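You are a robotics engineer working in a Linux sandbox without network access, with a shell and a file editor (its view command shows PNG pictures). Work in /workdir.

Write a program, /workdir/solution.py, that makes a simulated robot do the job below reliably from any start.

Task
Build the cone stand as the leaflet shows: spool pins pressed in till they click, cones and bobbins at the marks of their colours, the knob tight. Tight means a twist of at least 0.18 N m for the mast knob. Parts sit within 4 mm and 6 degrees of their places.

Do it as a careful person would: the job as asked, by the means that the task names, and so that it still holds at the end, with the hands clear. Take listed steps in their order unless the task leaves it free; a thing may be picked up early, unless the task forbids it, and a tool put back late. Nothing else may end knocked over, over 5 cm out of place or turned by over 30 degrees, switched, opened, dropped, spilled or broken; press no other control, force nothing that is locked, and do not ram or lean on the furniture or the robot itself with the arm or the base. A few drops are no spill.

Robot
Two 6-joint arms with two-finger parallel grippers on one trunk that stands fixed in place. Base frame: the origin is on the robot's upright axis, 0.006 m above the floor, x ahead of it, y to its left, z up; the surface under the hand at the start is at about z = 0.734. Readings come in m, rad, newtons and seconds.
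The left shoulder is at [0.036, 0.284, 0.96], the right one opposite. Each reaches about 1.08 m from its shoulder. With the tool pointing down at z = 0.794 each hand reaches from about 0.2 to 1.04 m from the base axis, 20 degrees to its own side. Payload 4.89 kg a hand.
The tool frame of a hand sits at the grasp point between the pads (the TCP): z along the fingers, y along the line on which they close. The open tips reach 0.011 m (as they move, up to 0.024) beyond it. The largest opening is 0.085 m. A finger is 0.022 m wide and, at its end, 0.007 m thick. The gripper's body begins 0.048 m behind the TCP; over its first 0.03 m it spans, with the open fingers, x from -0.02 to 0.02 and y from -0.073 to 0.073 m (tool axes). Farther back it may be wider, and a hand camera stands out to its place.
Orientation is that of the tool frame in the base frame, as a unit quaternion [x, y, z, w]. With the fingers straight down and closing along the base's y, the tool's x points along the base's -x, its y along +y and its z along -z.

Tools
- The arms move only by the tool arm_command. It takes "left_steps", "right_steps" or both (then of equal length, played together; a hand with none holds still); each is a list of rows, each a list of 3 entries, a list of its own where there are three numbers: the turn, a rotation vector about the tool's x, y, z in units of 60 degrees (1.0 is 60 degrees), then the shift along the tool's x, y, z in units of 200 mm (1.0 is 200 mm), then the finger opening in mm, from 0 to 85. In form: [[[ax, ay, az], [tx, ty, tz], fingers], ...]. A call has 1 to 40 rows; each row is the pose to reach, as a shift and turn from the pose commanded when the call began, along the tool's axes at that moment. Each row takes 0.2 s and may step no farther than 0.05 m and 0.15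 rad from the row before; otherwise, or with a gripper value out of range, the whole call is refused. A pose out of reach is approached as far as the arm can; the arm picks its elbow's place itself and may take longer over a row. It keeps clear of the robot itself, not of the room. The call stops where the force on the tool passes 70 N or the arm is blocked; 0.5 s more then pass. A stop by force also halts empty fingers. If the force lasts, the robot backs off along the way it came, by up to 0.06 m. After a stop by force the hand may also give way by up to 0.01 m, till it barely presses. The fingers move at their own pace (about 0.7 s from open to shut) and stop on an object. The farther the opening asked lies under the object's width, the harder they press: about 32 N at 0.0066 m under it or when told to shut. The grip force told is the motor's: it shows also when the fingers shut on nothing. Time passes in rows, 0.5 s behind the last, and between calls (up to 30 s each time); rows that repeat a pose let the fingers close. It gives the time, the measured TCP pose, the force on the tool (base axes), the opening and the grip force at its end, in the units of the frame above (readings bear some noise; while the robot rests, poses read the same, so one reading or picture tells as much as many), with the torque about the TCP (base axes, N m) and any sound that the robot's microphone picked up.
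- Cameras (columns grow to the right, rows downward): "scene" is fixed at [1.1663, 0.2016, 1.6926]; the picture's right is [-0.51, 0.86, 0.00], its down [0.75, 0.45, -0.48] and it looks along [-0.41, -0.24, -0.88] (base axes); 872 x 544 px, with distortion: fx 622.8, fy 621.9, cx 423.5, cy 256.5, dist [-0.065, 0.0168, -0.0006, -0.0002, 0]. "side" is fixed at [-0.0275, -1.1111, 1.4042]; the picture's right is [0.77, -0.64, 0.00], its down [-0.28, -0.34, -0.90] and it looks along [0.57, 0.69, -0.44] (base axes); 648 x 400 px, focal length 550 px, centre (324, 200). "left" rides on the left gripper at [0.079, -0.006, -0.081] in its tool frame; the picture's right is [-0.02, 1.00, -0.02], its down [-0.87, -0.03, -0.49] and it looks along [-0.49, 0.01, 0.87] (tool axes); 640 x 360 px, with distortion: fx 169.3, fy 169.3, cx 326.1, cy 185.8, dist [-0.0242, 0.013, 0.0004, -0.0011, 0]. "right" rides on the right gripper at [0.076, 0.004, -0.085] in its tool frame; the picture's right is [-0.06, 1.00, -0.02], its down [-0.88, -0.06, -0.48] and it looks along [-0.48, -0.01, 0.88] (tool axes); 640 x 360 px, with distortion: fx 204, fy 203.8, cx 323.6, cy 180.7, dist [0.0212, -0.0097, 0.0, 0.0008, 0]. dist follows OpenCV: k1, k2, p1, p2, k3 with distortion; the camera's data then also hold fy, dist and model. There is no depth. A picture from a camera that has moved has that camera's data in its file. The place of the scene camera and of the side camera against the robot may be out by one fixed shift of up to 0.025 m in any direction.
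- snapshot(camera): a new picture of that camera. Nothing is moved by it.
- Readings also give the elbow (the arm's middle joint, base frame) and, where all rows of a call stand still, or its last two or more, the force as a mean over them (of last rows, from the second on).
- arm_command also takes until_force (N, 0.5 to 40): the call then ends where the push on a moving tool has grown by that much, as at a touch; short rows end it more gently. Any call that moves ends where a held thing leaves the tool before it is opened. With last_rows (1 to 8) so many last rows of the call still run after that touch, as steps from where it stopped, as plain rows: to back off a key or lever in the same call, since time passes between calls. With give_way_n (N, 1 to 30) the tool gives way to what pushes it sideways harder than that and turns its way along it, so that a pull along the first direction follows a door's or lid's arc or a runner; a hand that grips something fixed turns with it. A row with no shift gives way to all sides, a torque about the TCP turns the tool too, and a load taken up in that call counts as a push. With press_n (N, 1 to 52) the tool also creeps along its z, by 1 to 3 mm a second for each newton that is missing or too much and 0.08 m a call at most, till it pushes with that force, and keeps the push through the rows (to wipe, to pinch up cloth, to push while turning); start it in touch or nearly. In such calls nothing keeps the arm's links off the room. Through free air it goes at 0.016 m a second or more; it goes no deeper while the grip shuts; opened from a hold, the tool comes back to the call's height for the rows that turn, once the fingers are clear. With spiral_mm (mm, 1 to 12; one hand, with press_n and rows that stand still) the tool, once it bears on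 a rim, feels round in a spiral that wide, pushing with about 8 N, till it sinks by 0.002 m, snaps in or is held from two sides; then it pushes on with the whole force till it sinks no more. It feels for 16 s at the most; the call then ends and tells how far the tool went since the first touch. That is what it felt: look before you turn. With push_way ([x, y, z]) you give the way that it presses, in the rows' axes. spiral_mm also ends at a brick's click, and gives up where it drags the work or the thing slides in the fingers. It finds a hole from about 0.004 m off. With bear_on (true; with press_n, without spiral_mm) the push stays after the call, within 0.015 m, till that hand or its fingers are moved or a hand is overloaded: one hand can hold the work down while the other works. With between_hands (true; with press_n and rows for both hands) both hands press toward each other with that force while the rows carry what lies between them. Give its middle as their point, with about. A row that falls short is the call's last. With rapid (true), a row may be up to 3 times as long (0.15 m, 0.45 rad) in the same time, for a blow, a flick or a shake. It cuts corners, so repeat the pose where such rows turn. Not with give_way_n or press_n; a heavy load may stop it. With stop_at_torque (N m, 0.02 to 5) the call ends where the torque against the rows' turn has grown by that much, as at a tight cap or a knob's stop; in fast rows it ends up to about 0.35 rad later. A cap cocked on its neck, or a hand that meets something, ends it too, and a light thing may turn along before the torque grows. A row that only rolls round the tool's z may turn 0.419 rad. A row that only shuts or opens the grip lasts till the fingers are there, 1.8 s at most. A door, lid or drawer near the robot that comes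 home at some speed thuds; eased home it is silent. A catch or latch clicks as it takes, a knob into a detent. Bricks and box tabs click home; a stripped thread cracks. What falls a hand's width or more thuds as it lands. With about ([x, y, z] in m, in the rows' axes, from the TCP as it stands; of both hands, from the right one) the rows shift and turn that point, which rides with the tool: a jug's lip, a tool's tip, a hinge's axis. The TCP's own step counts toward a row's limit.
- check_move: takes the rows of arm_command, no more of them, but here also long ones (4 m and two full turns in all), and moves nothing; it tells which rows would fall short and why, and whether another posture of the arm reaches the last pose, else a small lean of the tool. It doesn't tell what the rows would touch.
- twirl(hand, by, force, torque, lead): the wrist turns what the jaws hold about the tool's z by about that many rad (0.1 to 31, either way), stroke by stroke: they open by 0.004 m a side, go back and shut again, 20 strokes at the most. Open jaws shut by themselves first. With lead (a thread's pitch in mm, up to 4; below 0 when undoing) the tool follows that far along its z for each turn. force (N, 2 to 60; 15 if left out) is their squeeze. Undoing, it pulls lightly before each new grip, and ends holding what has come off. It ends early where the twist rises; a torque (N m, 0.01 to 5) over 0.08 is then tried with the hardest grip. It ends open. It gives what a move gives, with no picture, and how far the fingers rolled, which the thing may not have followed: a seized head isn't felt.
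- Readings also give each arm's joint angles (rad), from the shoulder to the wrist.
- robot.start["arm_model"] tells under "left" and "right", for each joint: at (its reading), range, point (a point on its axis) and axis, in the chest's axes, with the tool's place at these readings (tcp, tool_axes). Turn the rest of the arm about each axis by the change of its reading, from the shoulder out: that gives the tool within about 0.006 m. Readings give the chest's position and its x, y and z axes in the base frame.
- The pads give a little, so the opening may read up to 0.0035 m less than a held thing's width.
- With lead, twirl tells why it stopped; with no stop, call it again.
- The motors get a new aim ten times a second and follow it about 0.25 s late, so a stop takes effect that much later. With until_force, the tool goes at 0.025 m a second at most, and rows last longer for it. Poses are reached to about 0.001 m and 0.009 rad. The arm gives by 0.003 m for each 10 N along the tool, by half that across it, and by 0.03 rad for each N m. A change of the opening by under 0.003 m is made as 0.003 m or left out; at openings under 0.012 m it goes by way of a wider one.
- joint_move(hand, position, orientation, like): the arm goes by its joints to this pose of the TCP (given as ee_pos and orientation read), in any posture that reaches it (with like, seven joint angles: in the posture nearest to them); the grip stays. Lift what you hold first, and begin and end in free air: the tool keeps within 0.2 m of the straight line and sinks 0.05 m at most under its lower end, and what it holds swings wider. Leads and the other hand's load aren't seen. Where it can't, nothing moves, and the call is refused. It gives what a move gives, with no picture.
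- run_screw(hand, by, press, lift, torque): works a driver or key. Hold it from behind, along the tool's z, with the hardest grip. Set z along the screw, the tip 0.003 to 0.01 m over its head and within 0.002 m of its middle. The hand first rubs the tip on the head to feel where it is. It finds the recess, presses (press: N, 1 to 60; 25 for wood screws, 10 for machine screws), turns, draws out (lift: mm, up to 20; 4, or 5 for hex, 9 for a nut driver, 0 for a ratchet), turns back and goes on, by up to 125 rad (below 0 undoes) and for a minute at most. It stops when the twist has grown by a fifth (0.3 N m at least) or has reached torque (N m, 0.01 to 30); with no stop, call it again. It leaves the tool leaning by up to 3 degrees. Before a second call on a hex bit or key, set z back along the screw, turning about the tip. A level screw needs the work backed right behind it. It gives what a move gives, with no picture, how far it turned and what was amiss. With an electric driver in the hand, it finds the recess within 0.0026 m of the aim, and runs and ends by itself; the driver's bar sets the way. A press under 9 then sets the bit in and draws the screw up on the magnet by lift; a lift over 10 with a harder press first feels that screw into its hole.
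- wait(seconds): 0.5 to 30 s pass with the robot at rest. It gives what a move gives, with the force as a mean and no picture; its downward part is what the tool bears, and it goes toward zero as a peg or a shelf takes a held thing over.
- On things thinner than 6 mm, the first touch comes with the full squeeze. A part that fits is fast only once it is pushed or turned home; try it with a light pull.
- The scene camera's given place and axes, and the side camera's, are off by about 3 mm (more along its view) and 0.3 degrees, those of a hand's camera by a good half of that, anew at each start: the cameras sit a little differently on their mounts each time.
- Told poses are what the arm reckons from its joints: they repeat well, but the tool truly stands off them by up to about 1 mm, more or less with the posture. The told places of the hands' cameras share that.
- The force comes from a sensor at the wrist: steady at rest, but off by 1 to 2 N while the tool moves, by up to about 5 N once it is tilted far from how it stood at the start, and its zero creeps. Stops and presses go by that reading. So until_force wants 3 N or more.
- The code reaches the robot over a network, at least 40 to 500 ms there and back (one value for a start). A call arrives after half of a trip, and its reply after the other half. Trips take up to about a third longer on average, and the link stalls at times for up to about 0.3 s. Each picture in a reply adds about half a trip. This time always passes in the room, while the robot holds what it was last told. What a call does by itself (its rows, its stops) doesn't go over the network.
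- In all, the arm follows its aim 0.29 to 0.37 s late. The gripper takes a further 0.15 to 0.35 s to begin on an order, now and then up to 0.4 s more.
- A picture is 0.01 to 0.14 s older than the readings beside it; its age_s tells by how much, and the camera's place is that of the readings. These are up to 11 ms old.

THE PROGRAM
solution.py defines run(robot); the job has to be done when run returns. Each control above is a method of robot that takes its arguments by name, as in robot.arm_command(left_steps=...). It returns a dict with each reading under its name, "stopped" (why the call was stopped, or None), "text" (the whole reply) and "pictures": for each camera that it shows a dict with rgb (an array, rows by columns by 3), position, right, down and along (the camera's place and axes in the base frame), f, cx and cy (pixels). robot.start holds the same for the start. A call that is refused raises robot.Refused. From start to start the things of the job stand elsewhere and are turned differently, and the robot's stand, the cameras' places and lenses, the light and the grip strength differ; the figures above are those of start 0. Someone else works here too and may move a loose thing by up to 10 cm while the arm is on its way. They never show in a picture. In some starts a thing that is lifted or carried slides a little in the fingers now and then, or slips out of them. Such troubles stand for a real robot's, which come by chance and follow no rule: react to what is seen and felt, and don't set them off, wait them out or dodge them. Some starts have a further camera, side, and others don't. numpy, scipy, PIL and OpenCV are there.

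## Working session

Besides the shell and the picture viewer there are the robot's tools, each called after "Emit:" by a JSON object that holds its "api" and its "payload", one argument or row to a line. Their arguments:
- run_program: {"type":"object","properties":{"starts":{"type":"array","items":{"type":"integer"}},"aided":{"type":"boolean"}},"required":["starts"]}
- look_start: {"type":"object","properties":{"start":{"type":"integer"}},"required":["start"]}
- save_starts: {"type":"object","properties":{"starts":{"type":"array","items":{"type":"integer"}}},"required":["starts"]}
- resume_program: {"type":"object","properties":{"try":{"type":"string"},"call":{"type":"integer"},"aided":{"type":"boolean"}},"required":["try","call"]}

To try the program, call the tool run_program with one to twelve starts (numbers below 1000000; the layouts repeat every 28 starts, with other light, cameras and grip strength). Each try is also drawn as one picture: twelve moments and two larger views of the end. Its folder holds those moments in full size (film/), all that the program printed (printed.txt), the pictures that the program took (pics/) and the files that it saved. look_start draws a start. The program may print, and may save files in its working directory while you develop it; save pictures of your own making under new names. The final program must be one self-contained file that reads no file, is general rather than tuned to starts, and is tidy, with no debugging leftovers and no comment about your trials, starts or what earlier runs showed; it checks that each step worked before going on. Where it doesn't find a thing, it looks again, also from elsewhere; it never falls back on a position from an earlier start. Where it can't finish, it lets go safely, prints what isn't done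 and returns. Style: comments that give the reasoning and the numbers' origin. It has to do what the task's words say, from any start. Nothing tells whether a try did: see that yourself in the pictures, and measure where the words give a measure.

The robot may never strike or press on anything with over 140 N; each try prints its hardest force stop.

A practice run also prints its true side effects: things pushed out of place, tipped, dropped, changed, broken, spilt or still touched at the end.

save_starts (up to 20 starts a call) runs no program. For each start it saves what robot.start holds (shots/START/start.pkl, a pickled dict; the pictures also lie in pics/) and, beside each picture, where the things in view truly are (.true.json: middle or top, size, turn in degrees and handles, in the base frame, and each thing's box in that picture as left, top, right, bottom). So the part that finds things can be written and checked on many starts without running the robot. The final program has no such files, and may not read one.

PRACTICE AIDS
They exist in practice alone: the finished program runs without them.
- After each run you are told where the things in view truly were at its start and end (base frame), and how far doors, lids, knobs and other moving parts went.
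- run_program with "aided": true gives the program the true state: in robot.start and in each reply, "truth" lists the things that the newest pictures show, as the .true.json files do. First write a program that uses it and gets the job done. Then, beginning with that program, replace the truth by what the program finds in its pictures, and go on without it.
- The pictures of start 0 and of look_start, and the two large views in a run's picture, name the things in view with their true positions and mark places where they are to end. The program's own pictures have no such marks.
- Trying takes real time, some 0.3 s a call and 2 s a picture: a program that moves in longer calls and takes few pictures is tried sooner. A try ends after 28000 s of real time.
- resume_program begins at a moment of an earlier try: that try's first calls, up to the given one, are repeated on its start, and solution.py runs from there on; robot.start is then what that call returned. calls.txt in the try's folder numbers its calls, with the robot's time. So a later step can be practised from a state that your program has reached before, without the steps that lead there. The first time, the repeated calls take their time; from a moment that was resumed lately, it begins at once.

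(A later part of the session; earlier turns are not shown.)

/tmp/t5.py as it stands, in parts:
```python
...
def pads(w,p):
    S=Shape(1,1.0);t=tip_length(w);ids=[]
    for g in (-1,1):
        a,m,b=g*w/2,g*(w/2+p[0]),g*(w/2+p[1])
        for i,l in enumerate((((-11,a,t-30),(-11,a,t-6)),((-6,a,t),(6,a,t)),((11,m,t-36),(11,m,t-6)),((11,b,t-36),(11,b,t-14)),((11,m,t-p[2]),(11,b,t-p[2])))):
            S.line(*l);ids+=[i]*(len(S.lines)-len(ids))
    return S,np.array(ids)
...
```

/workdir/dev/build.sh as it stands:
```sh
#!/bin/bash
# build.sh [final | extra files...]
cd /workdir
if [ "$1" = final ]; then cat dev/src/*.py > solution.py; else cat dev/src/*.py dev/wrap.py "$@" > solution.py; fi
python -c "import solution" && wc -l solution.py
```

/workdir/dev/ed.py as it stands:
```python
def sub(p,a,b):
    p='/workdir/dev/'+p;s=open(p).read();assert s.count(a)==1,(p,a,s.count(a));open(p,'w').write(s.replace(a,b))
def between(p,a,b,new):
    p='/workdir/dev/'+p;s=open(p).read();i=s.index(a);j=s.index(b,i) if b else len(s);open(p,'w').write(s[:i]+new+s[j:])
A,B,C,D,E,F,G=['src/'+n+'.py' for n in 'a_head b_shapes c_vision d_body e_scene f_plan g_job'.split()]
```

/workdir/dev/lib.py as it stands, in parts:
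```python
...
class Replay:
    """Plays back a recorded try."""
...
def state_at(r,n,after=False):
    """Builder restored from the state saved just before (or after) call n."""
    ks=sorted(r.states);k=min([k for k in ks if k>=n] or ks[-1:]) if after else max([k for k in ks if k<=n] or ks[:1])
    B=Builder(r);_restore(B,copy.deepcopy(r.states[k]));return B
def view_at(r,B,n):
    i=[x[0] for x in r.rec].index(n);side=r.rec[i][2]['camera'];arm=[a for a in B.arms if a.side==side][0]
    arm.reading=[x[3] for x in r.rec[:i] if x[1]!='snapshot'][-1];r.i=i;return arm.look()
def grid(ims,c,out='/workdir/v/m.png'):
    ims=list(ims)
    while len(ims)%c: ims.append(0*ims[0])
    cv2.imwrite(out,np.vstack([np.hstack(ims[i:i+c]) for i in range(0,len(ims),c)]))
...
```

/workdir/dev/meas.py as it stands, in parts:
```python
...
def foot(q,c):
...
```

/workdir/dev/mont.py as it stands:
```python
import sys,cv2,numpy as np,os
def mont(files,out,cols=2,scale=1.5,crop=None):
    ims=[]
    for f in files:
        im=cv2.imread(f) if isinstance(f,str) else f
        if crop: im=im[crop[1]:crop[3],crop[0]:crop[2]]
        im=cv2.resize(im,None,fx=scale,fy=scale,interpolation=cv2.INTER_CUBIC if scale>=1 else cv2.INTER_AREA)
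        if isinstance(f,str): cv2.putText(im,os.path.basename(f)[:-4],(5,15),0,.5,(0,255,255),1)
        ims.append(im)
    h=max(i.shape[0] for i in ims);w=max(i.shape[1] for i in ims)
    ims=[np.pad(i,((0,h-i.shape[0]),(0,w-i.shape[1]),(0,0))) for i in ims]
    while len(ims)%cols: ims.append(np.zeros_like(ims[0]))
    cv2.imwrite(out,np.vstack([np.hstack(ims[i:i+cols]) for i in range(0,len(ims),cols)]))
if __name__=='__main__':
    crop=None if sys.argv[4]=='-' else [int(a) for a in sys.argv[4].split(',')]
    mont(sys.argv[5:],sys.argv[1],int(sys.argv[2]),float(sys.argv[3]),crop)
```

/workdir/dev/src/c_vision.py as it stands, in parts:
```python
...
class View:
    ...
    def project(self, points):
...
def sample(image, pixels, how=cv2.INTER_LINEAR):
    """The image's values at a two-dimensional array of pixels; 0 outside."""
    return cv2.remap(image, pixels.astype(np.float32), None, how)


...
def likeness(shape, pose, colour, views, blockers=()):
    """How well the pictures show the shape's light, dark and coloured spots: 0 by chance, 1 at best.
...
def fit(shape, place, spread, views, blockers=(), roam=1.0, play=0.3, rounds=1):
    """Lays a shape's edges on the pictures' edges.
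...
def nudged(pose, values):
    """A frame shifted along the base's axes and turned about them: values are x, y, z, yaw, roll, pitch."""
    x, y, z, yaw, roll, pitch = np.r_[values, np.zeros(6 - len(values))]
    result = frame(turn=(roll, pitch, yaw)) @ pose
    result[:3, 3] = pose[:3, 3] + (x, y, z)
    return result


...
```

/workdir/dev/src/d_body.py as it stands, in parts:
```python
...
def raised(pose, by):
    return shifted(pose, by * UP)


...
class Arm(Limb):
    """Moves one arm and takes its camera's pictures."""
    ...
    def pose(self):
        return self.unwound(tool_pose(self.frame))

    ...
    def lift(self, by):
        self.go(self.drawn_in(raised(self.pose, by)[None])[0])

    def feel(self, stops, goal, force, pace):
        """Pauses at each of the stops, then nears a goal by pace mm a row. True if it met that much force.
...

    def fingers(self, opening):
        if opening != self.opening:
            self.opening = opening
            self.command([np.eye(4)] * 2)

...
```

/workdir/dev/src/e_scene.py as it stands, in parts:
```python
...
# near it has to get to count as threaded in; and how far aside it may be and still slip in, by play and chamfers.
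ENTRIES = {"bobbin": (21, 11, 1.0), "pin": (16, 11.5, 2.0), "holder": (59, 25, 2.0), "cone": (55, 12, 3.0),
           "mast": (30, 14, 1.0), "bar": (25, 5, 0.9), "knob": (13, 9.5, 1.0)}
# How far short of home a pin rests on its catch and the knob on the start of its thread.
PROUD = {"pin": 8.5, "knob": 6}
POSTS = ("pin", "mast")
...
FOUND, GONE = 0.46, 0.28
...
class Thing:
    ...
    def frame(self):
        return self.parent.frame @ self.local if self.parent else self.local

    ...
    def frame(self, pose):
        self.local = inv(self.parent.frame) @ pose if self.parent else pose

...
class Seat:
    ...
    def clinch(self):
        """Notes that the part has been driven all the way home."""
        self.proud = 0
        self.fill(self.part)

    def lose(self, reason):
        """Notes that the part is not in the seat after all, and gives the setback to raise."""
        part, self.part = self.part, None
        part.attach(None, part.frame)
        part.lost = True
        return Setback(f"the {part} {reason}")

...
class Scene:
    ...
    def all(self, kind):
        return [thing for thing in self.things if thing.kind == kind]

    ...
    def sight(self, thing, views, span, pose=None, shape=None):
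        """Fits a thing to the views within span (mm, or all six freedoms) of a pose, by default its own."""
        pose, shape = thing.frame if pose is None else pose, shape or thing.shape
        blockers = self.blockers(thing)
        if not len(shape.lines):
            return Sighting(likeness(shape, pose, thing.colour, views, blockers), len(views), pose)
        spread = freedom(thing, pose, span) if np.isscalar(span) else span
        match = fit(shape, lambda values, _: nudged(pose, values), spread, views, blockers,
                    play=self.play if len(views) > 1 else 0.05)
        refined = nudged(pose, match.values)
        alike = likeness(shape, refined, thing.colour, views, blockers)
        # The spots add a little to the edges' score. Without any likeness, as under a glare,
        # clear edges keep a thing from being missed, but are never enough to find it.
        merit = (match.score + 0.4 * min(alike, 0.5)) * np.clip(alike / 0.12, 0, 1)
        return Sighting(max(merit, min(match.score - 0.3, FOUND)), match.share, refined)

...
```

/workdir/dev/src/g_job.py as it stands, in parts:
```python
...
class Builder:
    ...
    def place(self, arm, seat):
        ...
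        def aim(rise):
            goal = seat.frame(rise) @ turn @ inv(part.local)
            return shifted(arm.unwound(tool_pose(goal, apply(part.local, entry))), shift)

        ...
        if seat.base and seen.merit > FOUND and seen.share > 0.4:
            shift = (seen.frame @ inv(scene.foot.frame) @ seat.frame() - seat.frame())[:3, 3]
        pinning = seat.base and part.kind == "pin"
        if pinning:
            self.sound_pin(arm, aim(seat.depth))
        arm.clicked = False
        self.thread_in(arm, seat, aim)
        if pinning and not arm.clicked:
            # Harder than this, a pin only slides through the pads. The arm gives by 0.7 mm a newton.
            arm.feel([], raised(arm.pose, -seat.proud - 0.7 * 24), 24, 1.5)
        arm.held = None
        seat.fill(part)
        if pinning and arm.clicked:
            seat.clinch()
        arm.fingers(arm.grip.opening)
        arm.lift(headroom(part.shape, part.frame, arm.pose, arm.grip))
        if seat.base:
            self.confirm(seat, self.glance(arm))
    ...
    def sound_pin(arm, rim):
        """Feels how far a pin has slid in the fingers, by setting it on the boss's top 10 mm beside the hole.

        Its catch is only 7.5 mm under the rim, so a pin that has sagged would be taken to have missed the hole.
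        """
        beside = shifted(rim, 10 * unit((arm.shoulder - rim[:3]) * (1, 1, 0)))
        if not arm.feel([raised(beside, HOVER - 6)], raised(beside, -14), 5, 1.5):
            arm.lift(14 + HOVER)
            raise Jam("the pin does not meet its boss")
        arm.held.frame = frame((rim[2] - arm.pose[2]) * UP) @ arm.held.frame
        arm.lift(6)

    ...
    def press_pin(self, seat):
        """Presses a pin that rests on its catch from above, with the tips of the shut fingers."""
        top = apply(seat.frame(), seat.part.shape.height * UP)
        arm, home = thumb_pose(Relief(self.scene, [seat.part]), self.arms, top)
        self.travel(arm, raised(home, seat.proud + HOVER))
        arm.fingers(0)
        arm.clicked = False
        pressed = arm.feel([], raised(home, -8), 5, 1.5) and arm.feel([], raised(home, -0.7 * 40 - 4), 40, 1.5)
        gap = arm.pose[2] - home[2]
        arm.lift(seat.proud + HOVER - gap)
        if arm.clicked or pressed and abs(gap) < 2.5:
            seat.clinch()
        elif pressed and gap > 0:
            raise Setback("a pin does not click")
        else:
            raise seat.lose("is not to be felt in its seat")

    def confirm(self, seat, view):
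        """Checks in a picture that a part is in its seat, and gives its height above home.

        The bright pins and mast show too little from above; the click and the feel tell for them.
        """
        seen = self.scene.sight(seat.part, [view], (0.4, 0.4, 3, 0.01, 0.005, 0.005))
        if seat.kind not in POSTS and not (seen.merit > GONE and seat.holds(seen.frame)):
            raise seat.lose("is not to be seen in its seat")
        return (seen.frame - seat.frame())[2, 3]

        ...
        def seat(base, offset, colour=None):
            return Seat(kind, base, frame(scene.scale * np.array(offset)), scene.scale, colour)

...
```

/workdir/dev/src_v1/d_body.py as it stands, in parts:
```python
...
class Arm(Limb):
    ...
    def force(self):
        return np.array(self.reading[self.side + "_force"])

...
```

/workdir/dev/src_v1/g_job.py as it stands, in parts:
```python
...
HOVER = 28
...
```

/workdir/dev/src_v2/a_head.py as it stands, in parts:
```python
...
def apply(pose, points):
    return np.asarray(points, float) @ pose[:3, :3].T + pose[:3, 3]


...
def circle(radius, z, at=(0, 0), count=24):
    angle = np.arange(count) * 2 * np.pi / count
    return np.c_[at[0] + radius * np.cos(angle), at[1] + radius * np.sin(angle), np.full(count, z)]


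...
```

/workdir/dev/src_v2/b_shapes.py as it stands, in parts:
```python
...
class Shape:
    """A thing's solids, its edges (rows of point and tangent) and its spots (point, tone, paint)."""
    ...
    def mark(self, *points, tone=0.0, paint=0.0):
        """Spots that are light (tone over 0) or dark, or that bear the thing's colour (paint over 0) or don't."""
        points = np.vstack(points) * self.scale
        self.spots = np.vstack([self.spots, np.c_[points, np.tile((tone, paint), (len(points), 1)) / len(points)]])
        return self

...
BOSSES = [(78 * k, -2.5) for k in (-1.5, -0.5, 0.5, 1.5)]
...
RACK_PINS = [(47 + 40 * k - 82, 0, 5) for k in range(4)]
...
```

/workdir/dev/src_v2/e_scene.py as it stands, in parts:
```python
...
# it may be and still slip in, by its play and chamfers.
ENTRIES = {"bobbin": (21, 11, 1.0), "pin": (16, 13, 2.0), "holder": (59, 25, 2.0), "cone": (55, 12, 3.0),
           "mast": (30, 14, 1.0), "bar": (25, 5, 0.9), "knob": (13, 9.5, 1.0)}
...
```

```bash
cd /workdir && for s in 57 58 59 63; do dev/lg 012_start$s | grep -B1 'THREAD pin' | grep -v '^--' | paste - - | sed 's/.*F \[/[/; s/Tz.*calls//' | tr '\n' ';'; echo; done; python - <<'E'
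import pickle,glob
for d in sorted(glob.glob('/workdir/runs/01[01]_*')):
    R=pickle.load(open(d+'/rec.pkl','rb'))['rec'];out=[]
    for i,(n,name,kw,o) in enumerate(R):
        if 'snap' in str(o.get('heard')):
            sd='left' if 'left_steps' in kw else 'right';j=i
            while R[j][2].get('until_force',0)>5: j-=1
            z=o[sd+'_ee_pos'][2];out.append(' '.join('%d%s:%.1f'%(R[k][2].get('until_force',0),'' if R[k][3]['stopped'] else '!',1e3*(R[k][3][sd+'_ee_pos'][2]-z)) for k in range(j,i+1)))
    print(d[-7:],o['left_grasp_force'],' | '.join(out))
E
```

```text
[-0.6, -0.3, -3.1]  1 gap 7.6;[-0.3, -0.3, 0.1]  1 gap 5.0;[0.3, 0.0, 1.0]  1 gap 5.6;[-0.8, -1.6, 0.3]  1 gap 5.0;
[-0.3, 0.2, 0.9]  1 gap 5.3;[0.6, 0.2, 0.0]  1 gap 5.0;[-0.7, -0.8, -0.6]  1 gap 9.4;[-0.8, -0.6, 0.5]  24 gap -2.4;
[0.6, -0.4, -2.0]  1 gap 8.5;[1.4, -0.7, -1.1]  1 gap 11.2;[1.4, -1.5, 0.8]  1 gap 10.4;[1.9, -1.1, 0.2]  1 gap 4.9;
[1.3, 0.5, -2.7]  1 gap 6.8;[-0.1, -0.6, 0.0]  1 gap 5.2;[-0.1, -0.4, 0.2]  1 gap 9.7;[1.0, 1.5, 0.4]  1 gap 4.5;
start31 0.1 
start47 0.0 
start52 0.1 
start56 0.1 
start57 0.0 5:8.3 16!:4.3 26!:0.0 | 5:4.3 16!:0.0 | 5:5.2 16!:0.0 | 5:5.1 16!:0.0
start58 0.1 
start59 0.0 5:5.6 16!:0.0 | 5:5.1 16!:0.0 | 5:5.9 16!:0.0 | 5:5.2 16!:0.0
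start60 0.0 5:4.0 16!:0.0 | 5:5.2 16!:0.0 | 5:4.8 16!:0.0 | 5:13.2 16!:0.0
start61 0.1 
start62 0.1 5:5.4 16:0.0 | 5:5.6 16!:0.0 | 5:4.2 16!:0.0 | 5:5.1 16!:0.0
start63 0.1 5:14.1 16!:10.6 26!:0.0 | 5:5.2 16!:0.0 | 5:5.2 16!:0.0 | 5:4.6 16!:0.0
start64 0.0 5:5.1 16!:0.0 | 5:4.7 16!:0.0 | 5:9.6 16!:0.0 | 5:5.0 16!:0.0
```

```bash
cd /workdir && cat dev/pics.py; for s in 58 59; do dev/lg 012_start$s | grep -e SETBACK -e things -e 'MOVE' | cut -c1-150 | tail -n +4; done; python - <<'E'
import pickle
for s in (58,59):
    print([n for n,name,kw,o in pickle.load(open(f'/workdir/runs/012_start{s}/rec.pkl','rb'))['rec'] if name=='snapshot'][22:])
E
```

```text
# pics.py run crop call...   montage of the program's pictures
exec(open('/workdir/dev/lib.py').read())
r=Replay(sys.argv[1]);k=float(sys.argv[2]);ims=[]
for n in sys.argv[3:]:
    n=min(r.files,key=lambda m:abs(m-int(n)));im=cv2.imread(r.files[n]);im=(255*(im/255)**.7).astype(np.uint8)
    if k>1:
        w,h=int(320/k),int(320/k);im=cv2.resize(im[max(150-h//2,0):max(150-h//2,0)+h,320-w//2:320+w//2],(320,320),interpolation=cv2.INTER_CUBIC)
    cv2.putText(im,str(n),(3,14),0,.5,(0,255,255));ims.append(im)
c=min(len(ims),4 if k>1 else 2)
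while len(ims)%c: ims.append(0*ims[0])
cv2.imwrite('/workdir/v/m.png',np.vstack([np.hstack(ims[i:i+c]) for i in range(0,len(ims),c)]))
[50 112s] MOVE right pin cost 0.3 yaw 100 lean -12 grip [ 3.  0. 68.] -> foot [822.  79. 749.] cpu 96
[59 166s] SETBACK the pink bobbin is not where it was
[66 181s] things pink bobbin [0.3 0.4 0.7] tilt 0; cpu 98
[68 185s] SETBACK the pink bobbin is not where it was
[75 201s] things pink bobbin [0.4 0.3 0.7] tilt 0; cpu 99
[91 245s] MOVE right pin cost 0.1 yaw 100 lean -6 grip [ 1.  0. 67.] -> foot [841. -65. 749.] cpu 103
[113 303s] MOVE right pin cost 0.5 yaw -80 lean 12 grip [-3.  0. 68.] -> foot [812. 150. 749.] cpu 105
[134 360s] SETBACK the pin is not to be felt in its seat
[141 374s] things pin [-20.7 120.2 -51.3] tilt 23; cpu 111
[141 374s] MOVE right pin cost 0.8 yaw -80 lean 24 grip [-6.  0. 68.] -> foot [812. 150. 749.] cpu 120
[186 517s] SETBACK the pin is not to be felt in its seat
[186 517s] SETBACK the pin is not to be felt in its seat
[51 127s] MOVE right pin cost 0.1 yaw -51 lean 6 grip [-1.  0. 71.] -> foot [863. -11. 762.] cpu 99
[69 204s] MOVE right pin cost 0.7 yaw 114 lean -24 grip [ 6.  0. 72.] -> foot [866. 147. 762.] cpu 103
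[92 265s] things holder [-1.1  1.3 -0.1] tilt 0; cpu 105
[99 290s] SETBACK the pin is not to be felt in its seat
[106 306s] things pin [ 41.  -44.    6.3] tilt 103; cpu 111
[106 306s] MOVE left pin cost 5.9 yaw -87 lean 8 grip [-23.  -0.  47.] -> None [743. -60. 752.] cpu 116
[112 329s] SETBACK the fingers shut to 0 mm on the pin, not to 8
[119 345s] things pin [ 42.9 -45.4   4.5] tilt 103; cpu 118
[119 345s] MOVE right pin cost 0.7 yaw 114 lean -24 grip [ 6.  0. 72.] -> foot [866. 147. 762.] cpu 129
[143 423s] things holder [-1.   1.2 -0.1] tilt 0; cpu 132
[150 448s] SETBACK the pin is not to be felt in its seat
[157 464s] things pin LOST; cpu 136
[183 515s] things pin [ 224.5 -724.   -21.8] tilt 10; cpu 145
[183 515s] MOVE right pin cost 0.8 yaw -36 lean 24 grip [-6.  0. 72.] -> foot [866. 147. 762.] cpu 154
[204 594s] MOVE right pin cost 3.3 yaw -16 lean 54 grip [-12.   0.  69.] -> foot [864.  68. 762.] cpu 164
[213 628s] SETBACK the fingers shut to 0 mm on the pin, not to 8
[213 628s] SETBACK the fingers shut to 0 mm on the pin, not to 8
[53, 59, 62, 64, 66, 68, 71, 73, 75, 77, 83, 96, 102, 108, 116, 122, 128, 137, 139, 141, 145, 151, 180]
[53, 58, 64, 72, 78, 84, 88, 90, 92, 102, 104, 106, 108, 115, 117, 119, 123, 129, 135, 139, 141, 143, 153, 155, 157, 160, 162, 164, 166, 168, 170, 173, 175, 177, 179, 181, 183, 185, 190, 196, 209]
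```

```bash
cd /workdir && cat > dev/crops.py <<'E'
# crops.py RUN x,y,z halfsize_mm calls...  -> appends to montage list (use + between groups)
exec(open('/workdir/dev/lib.py').read())
ims=[]
for grp in ' '.join(sys.argv[1:]).split('+'):
    a=grp.split();r=Replay(a[0]);p=np.array(eval(a[1]),float)
    for n in map(int,a[3:]):
        B=state_at(r,n);v=view_at(r,B,n);u=v.project(p);h=int(max(norm(v.project(p+float(a[2])*v.camera[:3,0])-u),8))
        im=cv2.warpAffine(v.rgb[:,:,::-1].copy(),np.array([[120/h,0,120-u[0]*120/h],[0,120/h,120-u[1]*120/h]]),(240,240),flags=cv2.INTER_CUBIC)
        im=(255*(im/255)**.75).astype(np.uint8);cv2.putText(im,str(n),(3,14),0,.5,(0,255,255));ims.append(im)
grid(ims,min(len(ims),5))
E
python dev/crops.py 012_start58 830,123,762 70 137 139 141 + 012_start58 658,148,741 25 59 68 + 012_start59 902,204,760 70 102 104 106 108 + 012_start59 830,148,777 70 153 155 157 209 + 012_start58 903,-223,775 120 53 145
```

```text
(no output)
```

View /workdir/v/m.png

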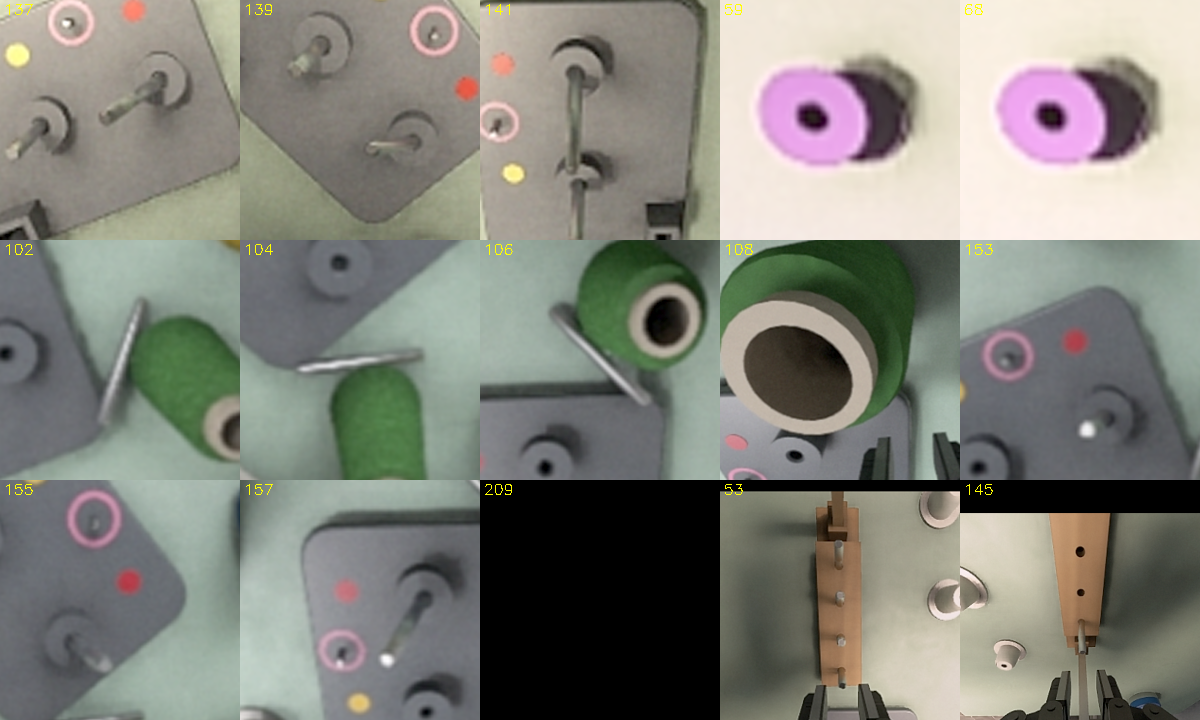

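```bash
cd /workdir && cat > /tmp/h.py <<'E'
exec(open('/workdir/dev/lib.py').read())
r=Replay('012_start58');B=state_at(r,59);S=B.scene;v=view_at(r,B,59);t=S.things[-1]
print(t,S.sight(t,[v],.7)[:2],S.sight(t,[v],4)[:2],likeness(t.shape,t.frame,'pink',[v]),fit(t.shape,lambda x,_:nudged(t.frame,x),(.7,.7),[v],play=.05))
x=sample(v.tint,v.project(apply(t.frame,t.shape.spots[None,:,:3])))[0];print(x[:24].mean(0),x[24:].mean(0))
cv2.imwrite('v/m.png',v.rgb[:,:,::-1])
hole=Shape().mark(circle(9,0),tone=1).mark(circle(1.5,0,count=6),tone=-1)
for run,ns in (('012_start58',(137,139,141)),('012_start59',(102,104,106)),('012_start59',(153,155,157)),('012_start59',(88,90,92)),('012_start58',(62,64,66)),('012_start59',(160,162,164,166,168,170,173,175,177,179,181,183))):
    r=Replay(run);B=state_at(r,ns[0]);S=B.scene;V=[view_at(r,B,n) for n in ns];s=S.scale
    print(run,ns[0],'boss',[round(likeness(hole,S.foot.frame@frame(s*np.r_[b,30]),None,V),2) for b in BOSSES],[int(bool(x.part)) for x in S.seats],'rack',[round(likeness(hole,S.all('rack')[0].frame@frame(s*np.r_[b[:2],24.5]),None,V),2) for b in RACK_PINS],[round(p.local[0,3]) for p in S.all('pin') if p.parent and p.parent.kind=='rack'])
for f in sorted(glob.glob('/tmp/sv/*.pkl')):
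    S,wide,close,T=pickle.load(open(f,'rb'));s=S.scale
    print(f[-8:-4],*[np.array([likeness(hole,S.foot.frame@frame(s*np.r_[b,30]),None,V) for b in BOSSES]) for V in (wide,close[1:4])],'rack',np.array([likeness(hole,S.all('rack')[0].frame@frame(s*np.r_[b[:2],24.5]),None,wide) for b in RACK_PINS]))
E
export OMP_NUM_THREADS=1; python /tmp/h.py | sed 's/np.float64//g'
```

```text
pink bobbin ((0.2567366415583487), 1.0) ((0.2596617778967017), 1.0) 3.892639432015952e-05 Match(values=array([-0.3 ,  0.11]), score=(0.5564861714457132), share=1.0)
[ 0.24 -0.13 -0.12] [-0.06 -0.04 -0.06]
012_start58 137 boss [(0.28), (0.28), (0.52), (0.25)] [0, 1, 0, 1] rack [(0.21), (0.35), (0.35), (0.36)] [-32, 5]
012_start59 102 boss [(0.49), (0.52), (0.26), (0.15)] [0, 0, 1, 0] rack [(0.07), (0.09), (0.32), (0.24)] [-35, 5, 46]
012_start59 153 boss [(0.24), (0.52), (0.26), (0.19)] [0, 0, 1, 0] rack [(0.08), (0.12), (0.32), (0.25)] [-35, 5]
012_start59 88 boss [(0.4), (0.41), (0.26), (0.39)] [0, 0, 1, 0] rack [(0.14), (0.25), (0.47), (0.3)] [-35, 5, 46]
012_start58 62 boss [(0.43), (0.5), (0.48), (0.47)] [0, 0, 0, 0] rack [(-0.06), (0.27), (0.25), (0.44)] [-32, 5, 42, 79]
012_start59 160 boss [(0.22), (0.41), (0.2), (0.32)] [0, 0, 1, 0] rack [(0.14), (0.34), (0.33), (0.31)] [-35, 5]
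rt28 [0.36 0.41 0.4  0.35] [0.45 0.5  0.5  0.5 ] rack [0.22 0.2  0.2  0.19]
rt33 [0.4  0.41 0.37 0.39] [0.49 0.55 0.52 0.52] rack [0.25 0.26 0.2  0.11]
rt31 [0.37 0.39 0.38 0.34] [0.47 0.53 0.52 0.49] rack [0.19 0.2  0.19 0.16]
rt47 [0.34 0.4  0.42 0.36] [0.49 0.54 0.58 0.51] rack [0.17 0.25 0.28 0.23]
rt52 [0.4  0.41 0.42 0.36] [0.53 0.52 0.53 0.49] rack [0.21 0.2  0.2  0.19]
rt56 [0.37 0.4  0.4  0.36] [0.46 0.48 0.55 0.47] rack [0.11 0.15 0.15 0.14]
rt57 [0.43 0.43 0.39 0.31] [0.55 0.54 0.54 0.43] rack [0.17 0.18 0.16 0.19]
rt58 [0.39 0.42 0.42 0.38] [0.49 0.55 0.47 0.47] rack [0.26 0.26 0.24 0.24]
rt59 [0.35 0.38 0.37 0.33] [0.48 0.51 0.53 0.5 ] rack [0.18 0.18 0.18 0.15]
rt60 [0.37 0.36 0.37 0.3 ] [0.46 0.47 0.51 0.46] rack [0.13 0.16 0.18 0.13]
rt61 [0.33 0.42 0.42 0.39] [0. 0. 0. 0.] rack [0.26 0.26 0.23 0.18]
rt62 [0.33 0.37 0.38 0.37] [0.44 0.48 0.57 0.48] rack [0.13 0.12 0.11 0.09]
rt63 [0.37 0.44 0.44 0.39] [0.52 0.53 0.5  0.49] rack [0.19 0.22 0.19 0.17]
rt64 [0.29 0.38 0.37 0.33] [0.5  0.53 0.57 0.48] rack [0.1  0.13 0.13 0.12]
```

View /workdir/v/m.png

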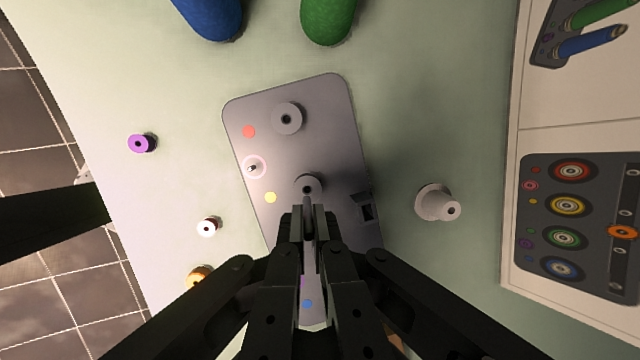

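```bash
cd /workdir && cat > /tmp/e4.py <<'E'
exec(open('/workdir/dev/ed.py').read())
sub(E,'min(match.score - 0.3, FOUND)','min(match.score - 0.2, FOUND)')
sub(E,'"pin": (16, 11.5, 2.0)','"pin": (16, 13, 2.0)')
sub(E,'PROUD = {"pin": 8.5,','PROUD = {"pin": 5,')
sub(G,'arm.feel([], raised(arm.pose, -seat.proud - 0.7 * 24), 24, 1.5)','arm.press(aim(0)[2], 24)')
sub(G,'''            # Harder than this, a pin only slides through the pads. The arm gives by 0.7 mm a newton.''','''            # Harder than this, a pin only slides through the pads.''')
sub(D,'''    def fingers(self, opening):''','''    def press(self, height, force):
        """Pushes straight down to a height, with up to that force. The arm gives by some 0.7 mm a newton."""
        self.feel([], raised(self.pose, height - self.pose[2] - 0.7 * force), force, 1.5)

    def fingers(self, opening):''')
between(G,'        pressed = arm.feel([], raised(home, -8)','    def confirm(','''        if arm.feel([], raised(home, -2), 5, 1.5):
            arm.press(home[2], 45)
        arm.lift(home[2] + seat.proud + HOVER - arm.pose[2])
        if not arm.clicked:
            raise seat.lose("does not click")
        seat.clinch()

''')
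sub(G,"Its catch is only 7.5 mm under the rim","Its catch is only 11 mm under the rim")
E
python /tmp/e4.py; grep -n "def press_pin" -A16 dev/src/g_job.py
```

```text
473:    def press_pin(self, seat):
474-        """Presses a pin that rests on its catch from above, with the tips of the shut fingers."""
475-        top = apply(seat.frame(), seat.part.shape.height * UP)
476-        arm, home = thumb_pose(Relief(self.scene, [seat.part]), self.arms, top)
477-        self.travel(arm, raised(home, seat.proud + HOVER))
478-        arm.fingers(0)
479-        arm.clicked = False
480-        if arm.feel([], raised(home, -2), 5, 1.5):
481-            arm.press(home[2], 45)
482-        arm.lift(home[2] + seat.proud + HOVER - arm.pose[2])
483-        if not arm.clicked:
484-            raise seat.lose("does not click")
485-        seat.clinch()
486-
487-    def confirm(self, seat, view):
488-        """Checks in a picture that a part is in its seat, and gives its height above home.
489-
```

```bash
cd /workdir && sed -i 's/arm.press(home\[2\], 45)/arm.press(home[2], 40)/' dev/src/g_job.py && cat > dev/x_thumb.py <<'E'

_press = Arm.press; _PN = [0]
def _p(s, height, force):
    _PN[0] += force == 24
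    if force == 24 and _PN[0] % 2: return s.feel([], raised(s.pose, height - s.pose[2] - 1), 6, 1)
    return _press(s, height, force)
Arm.press = _p
E
dev/build.sh dev/x_thumb.py
```

```text
2158 solution.py
```

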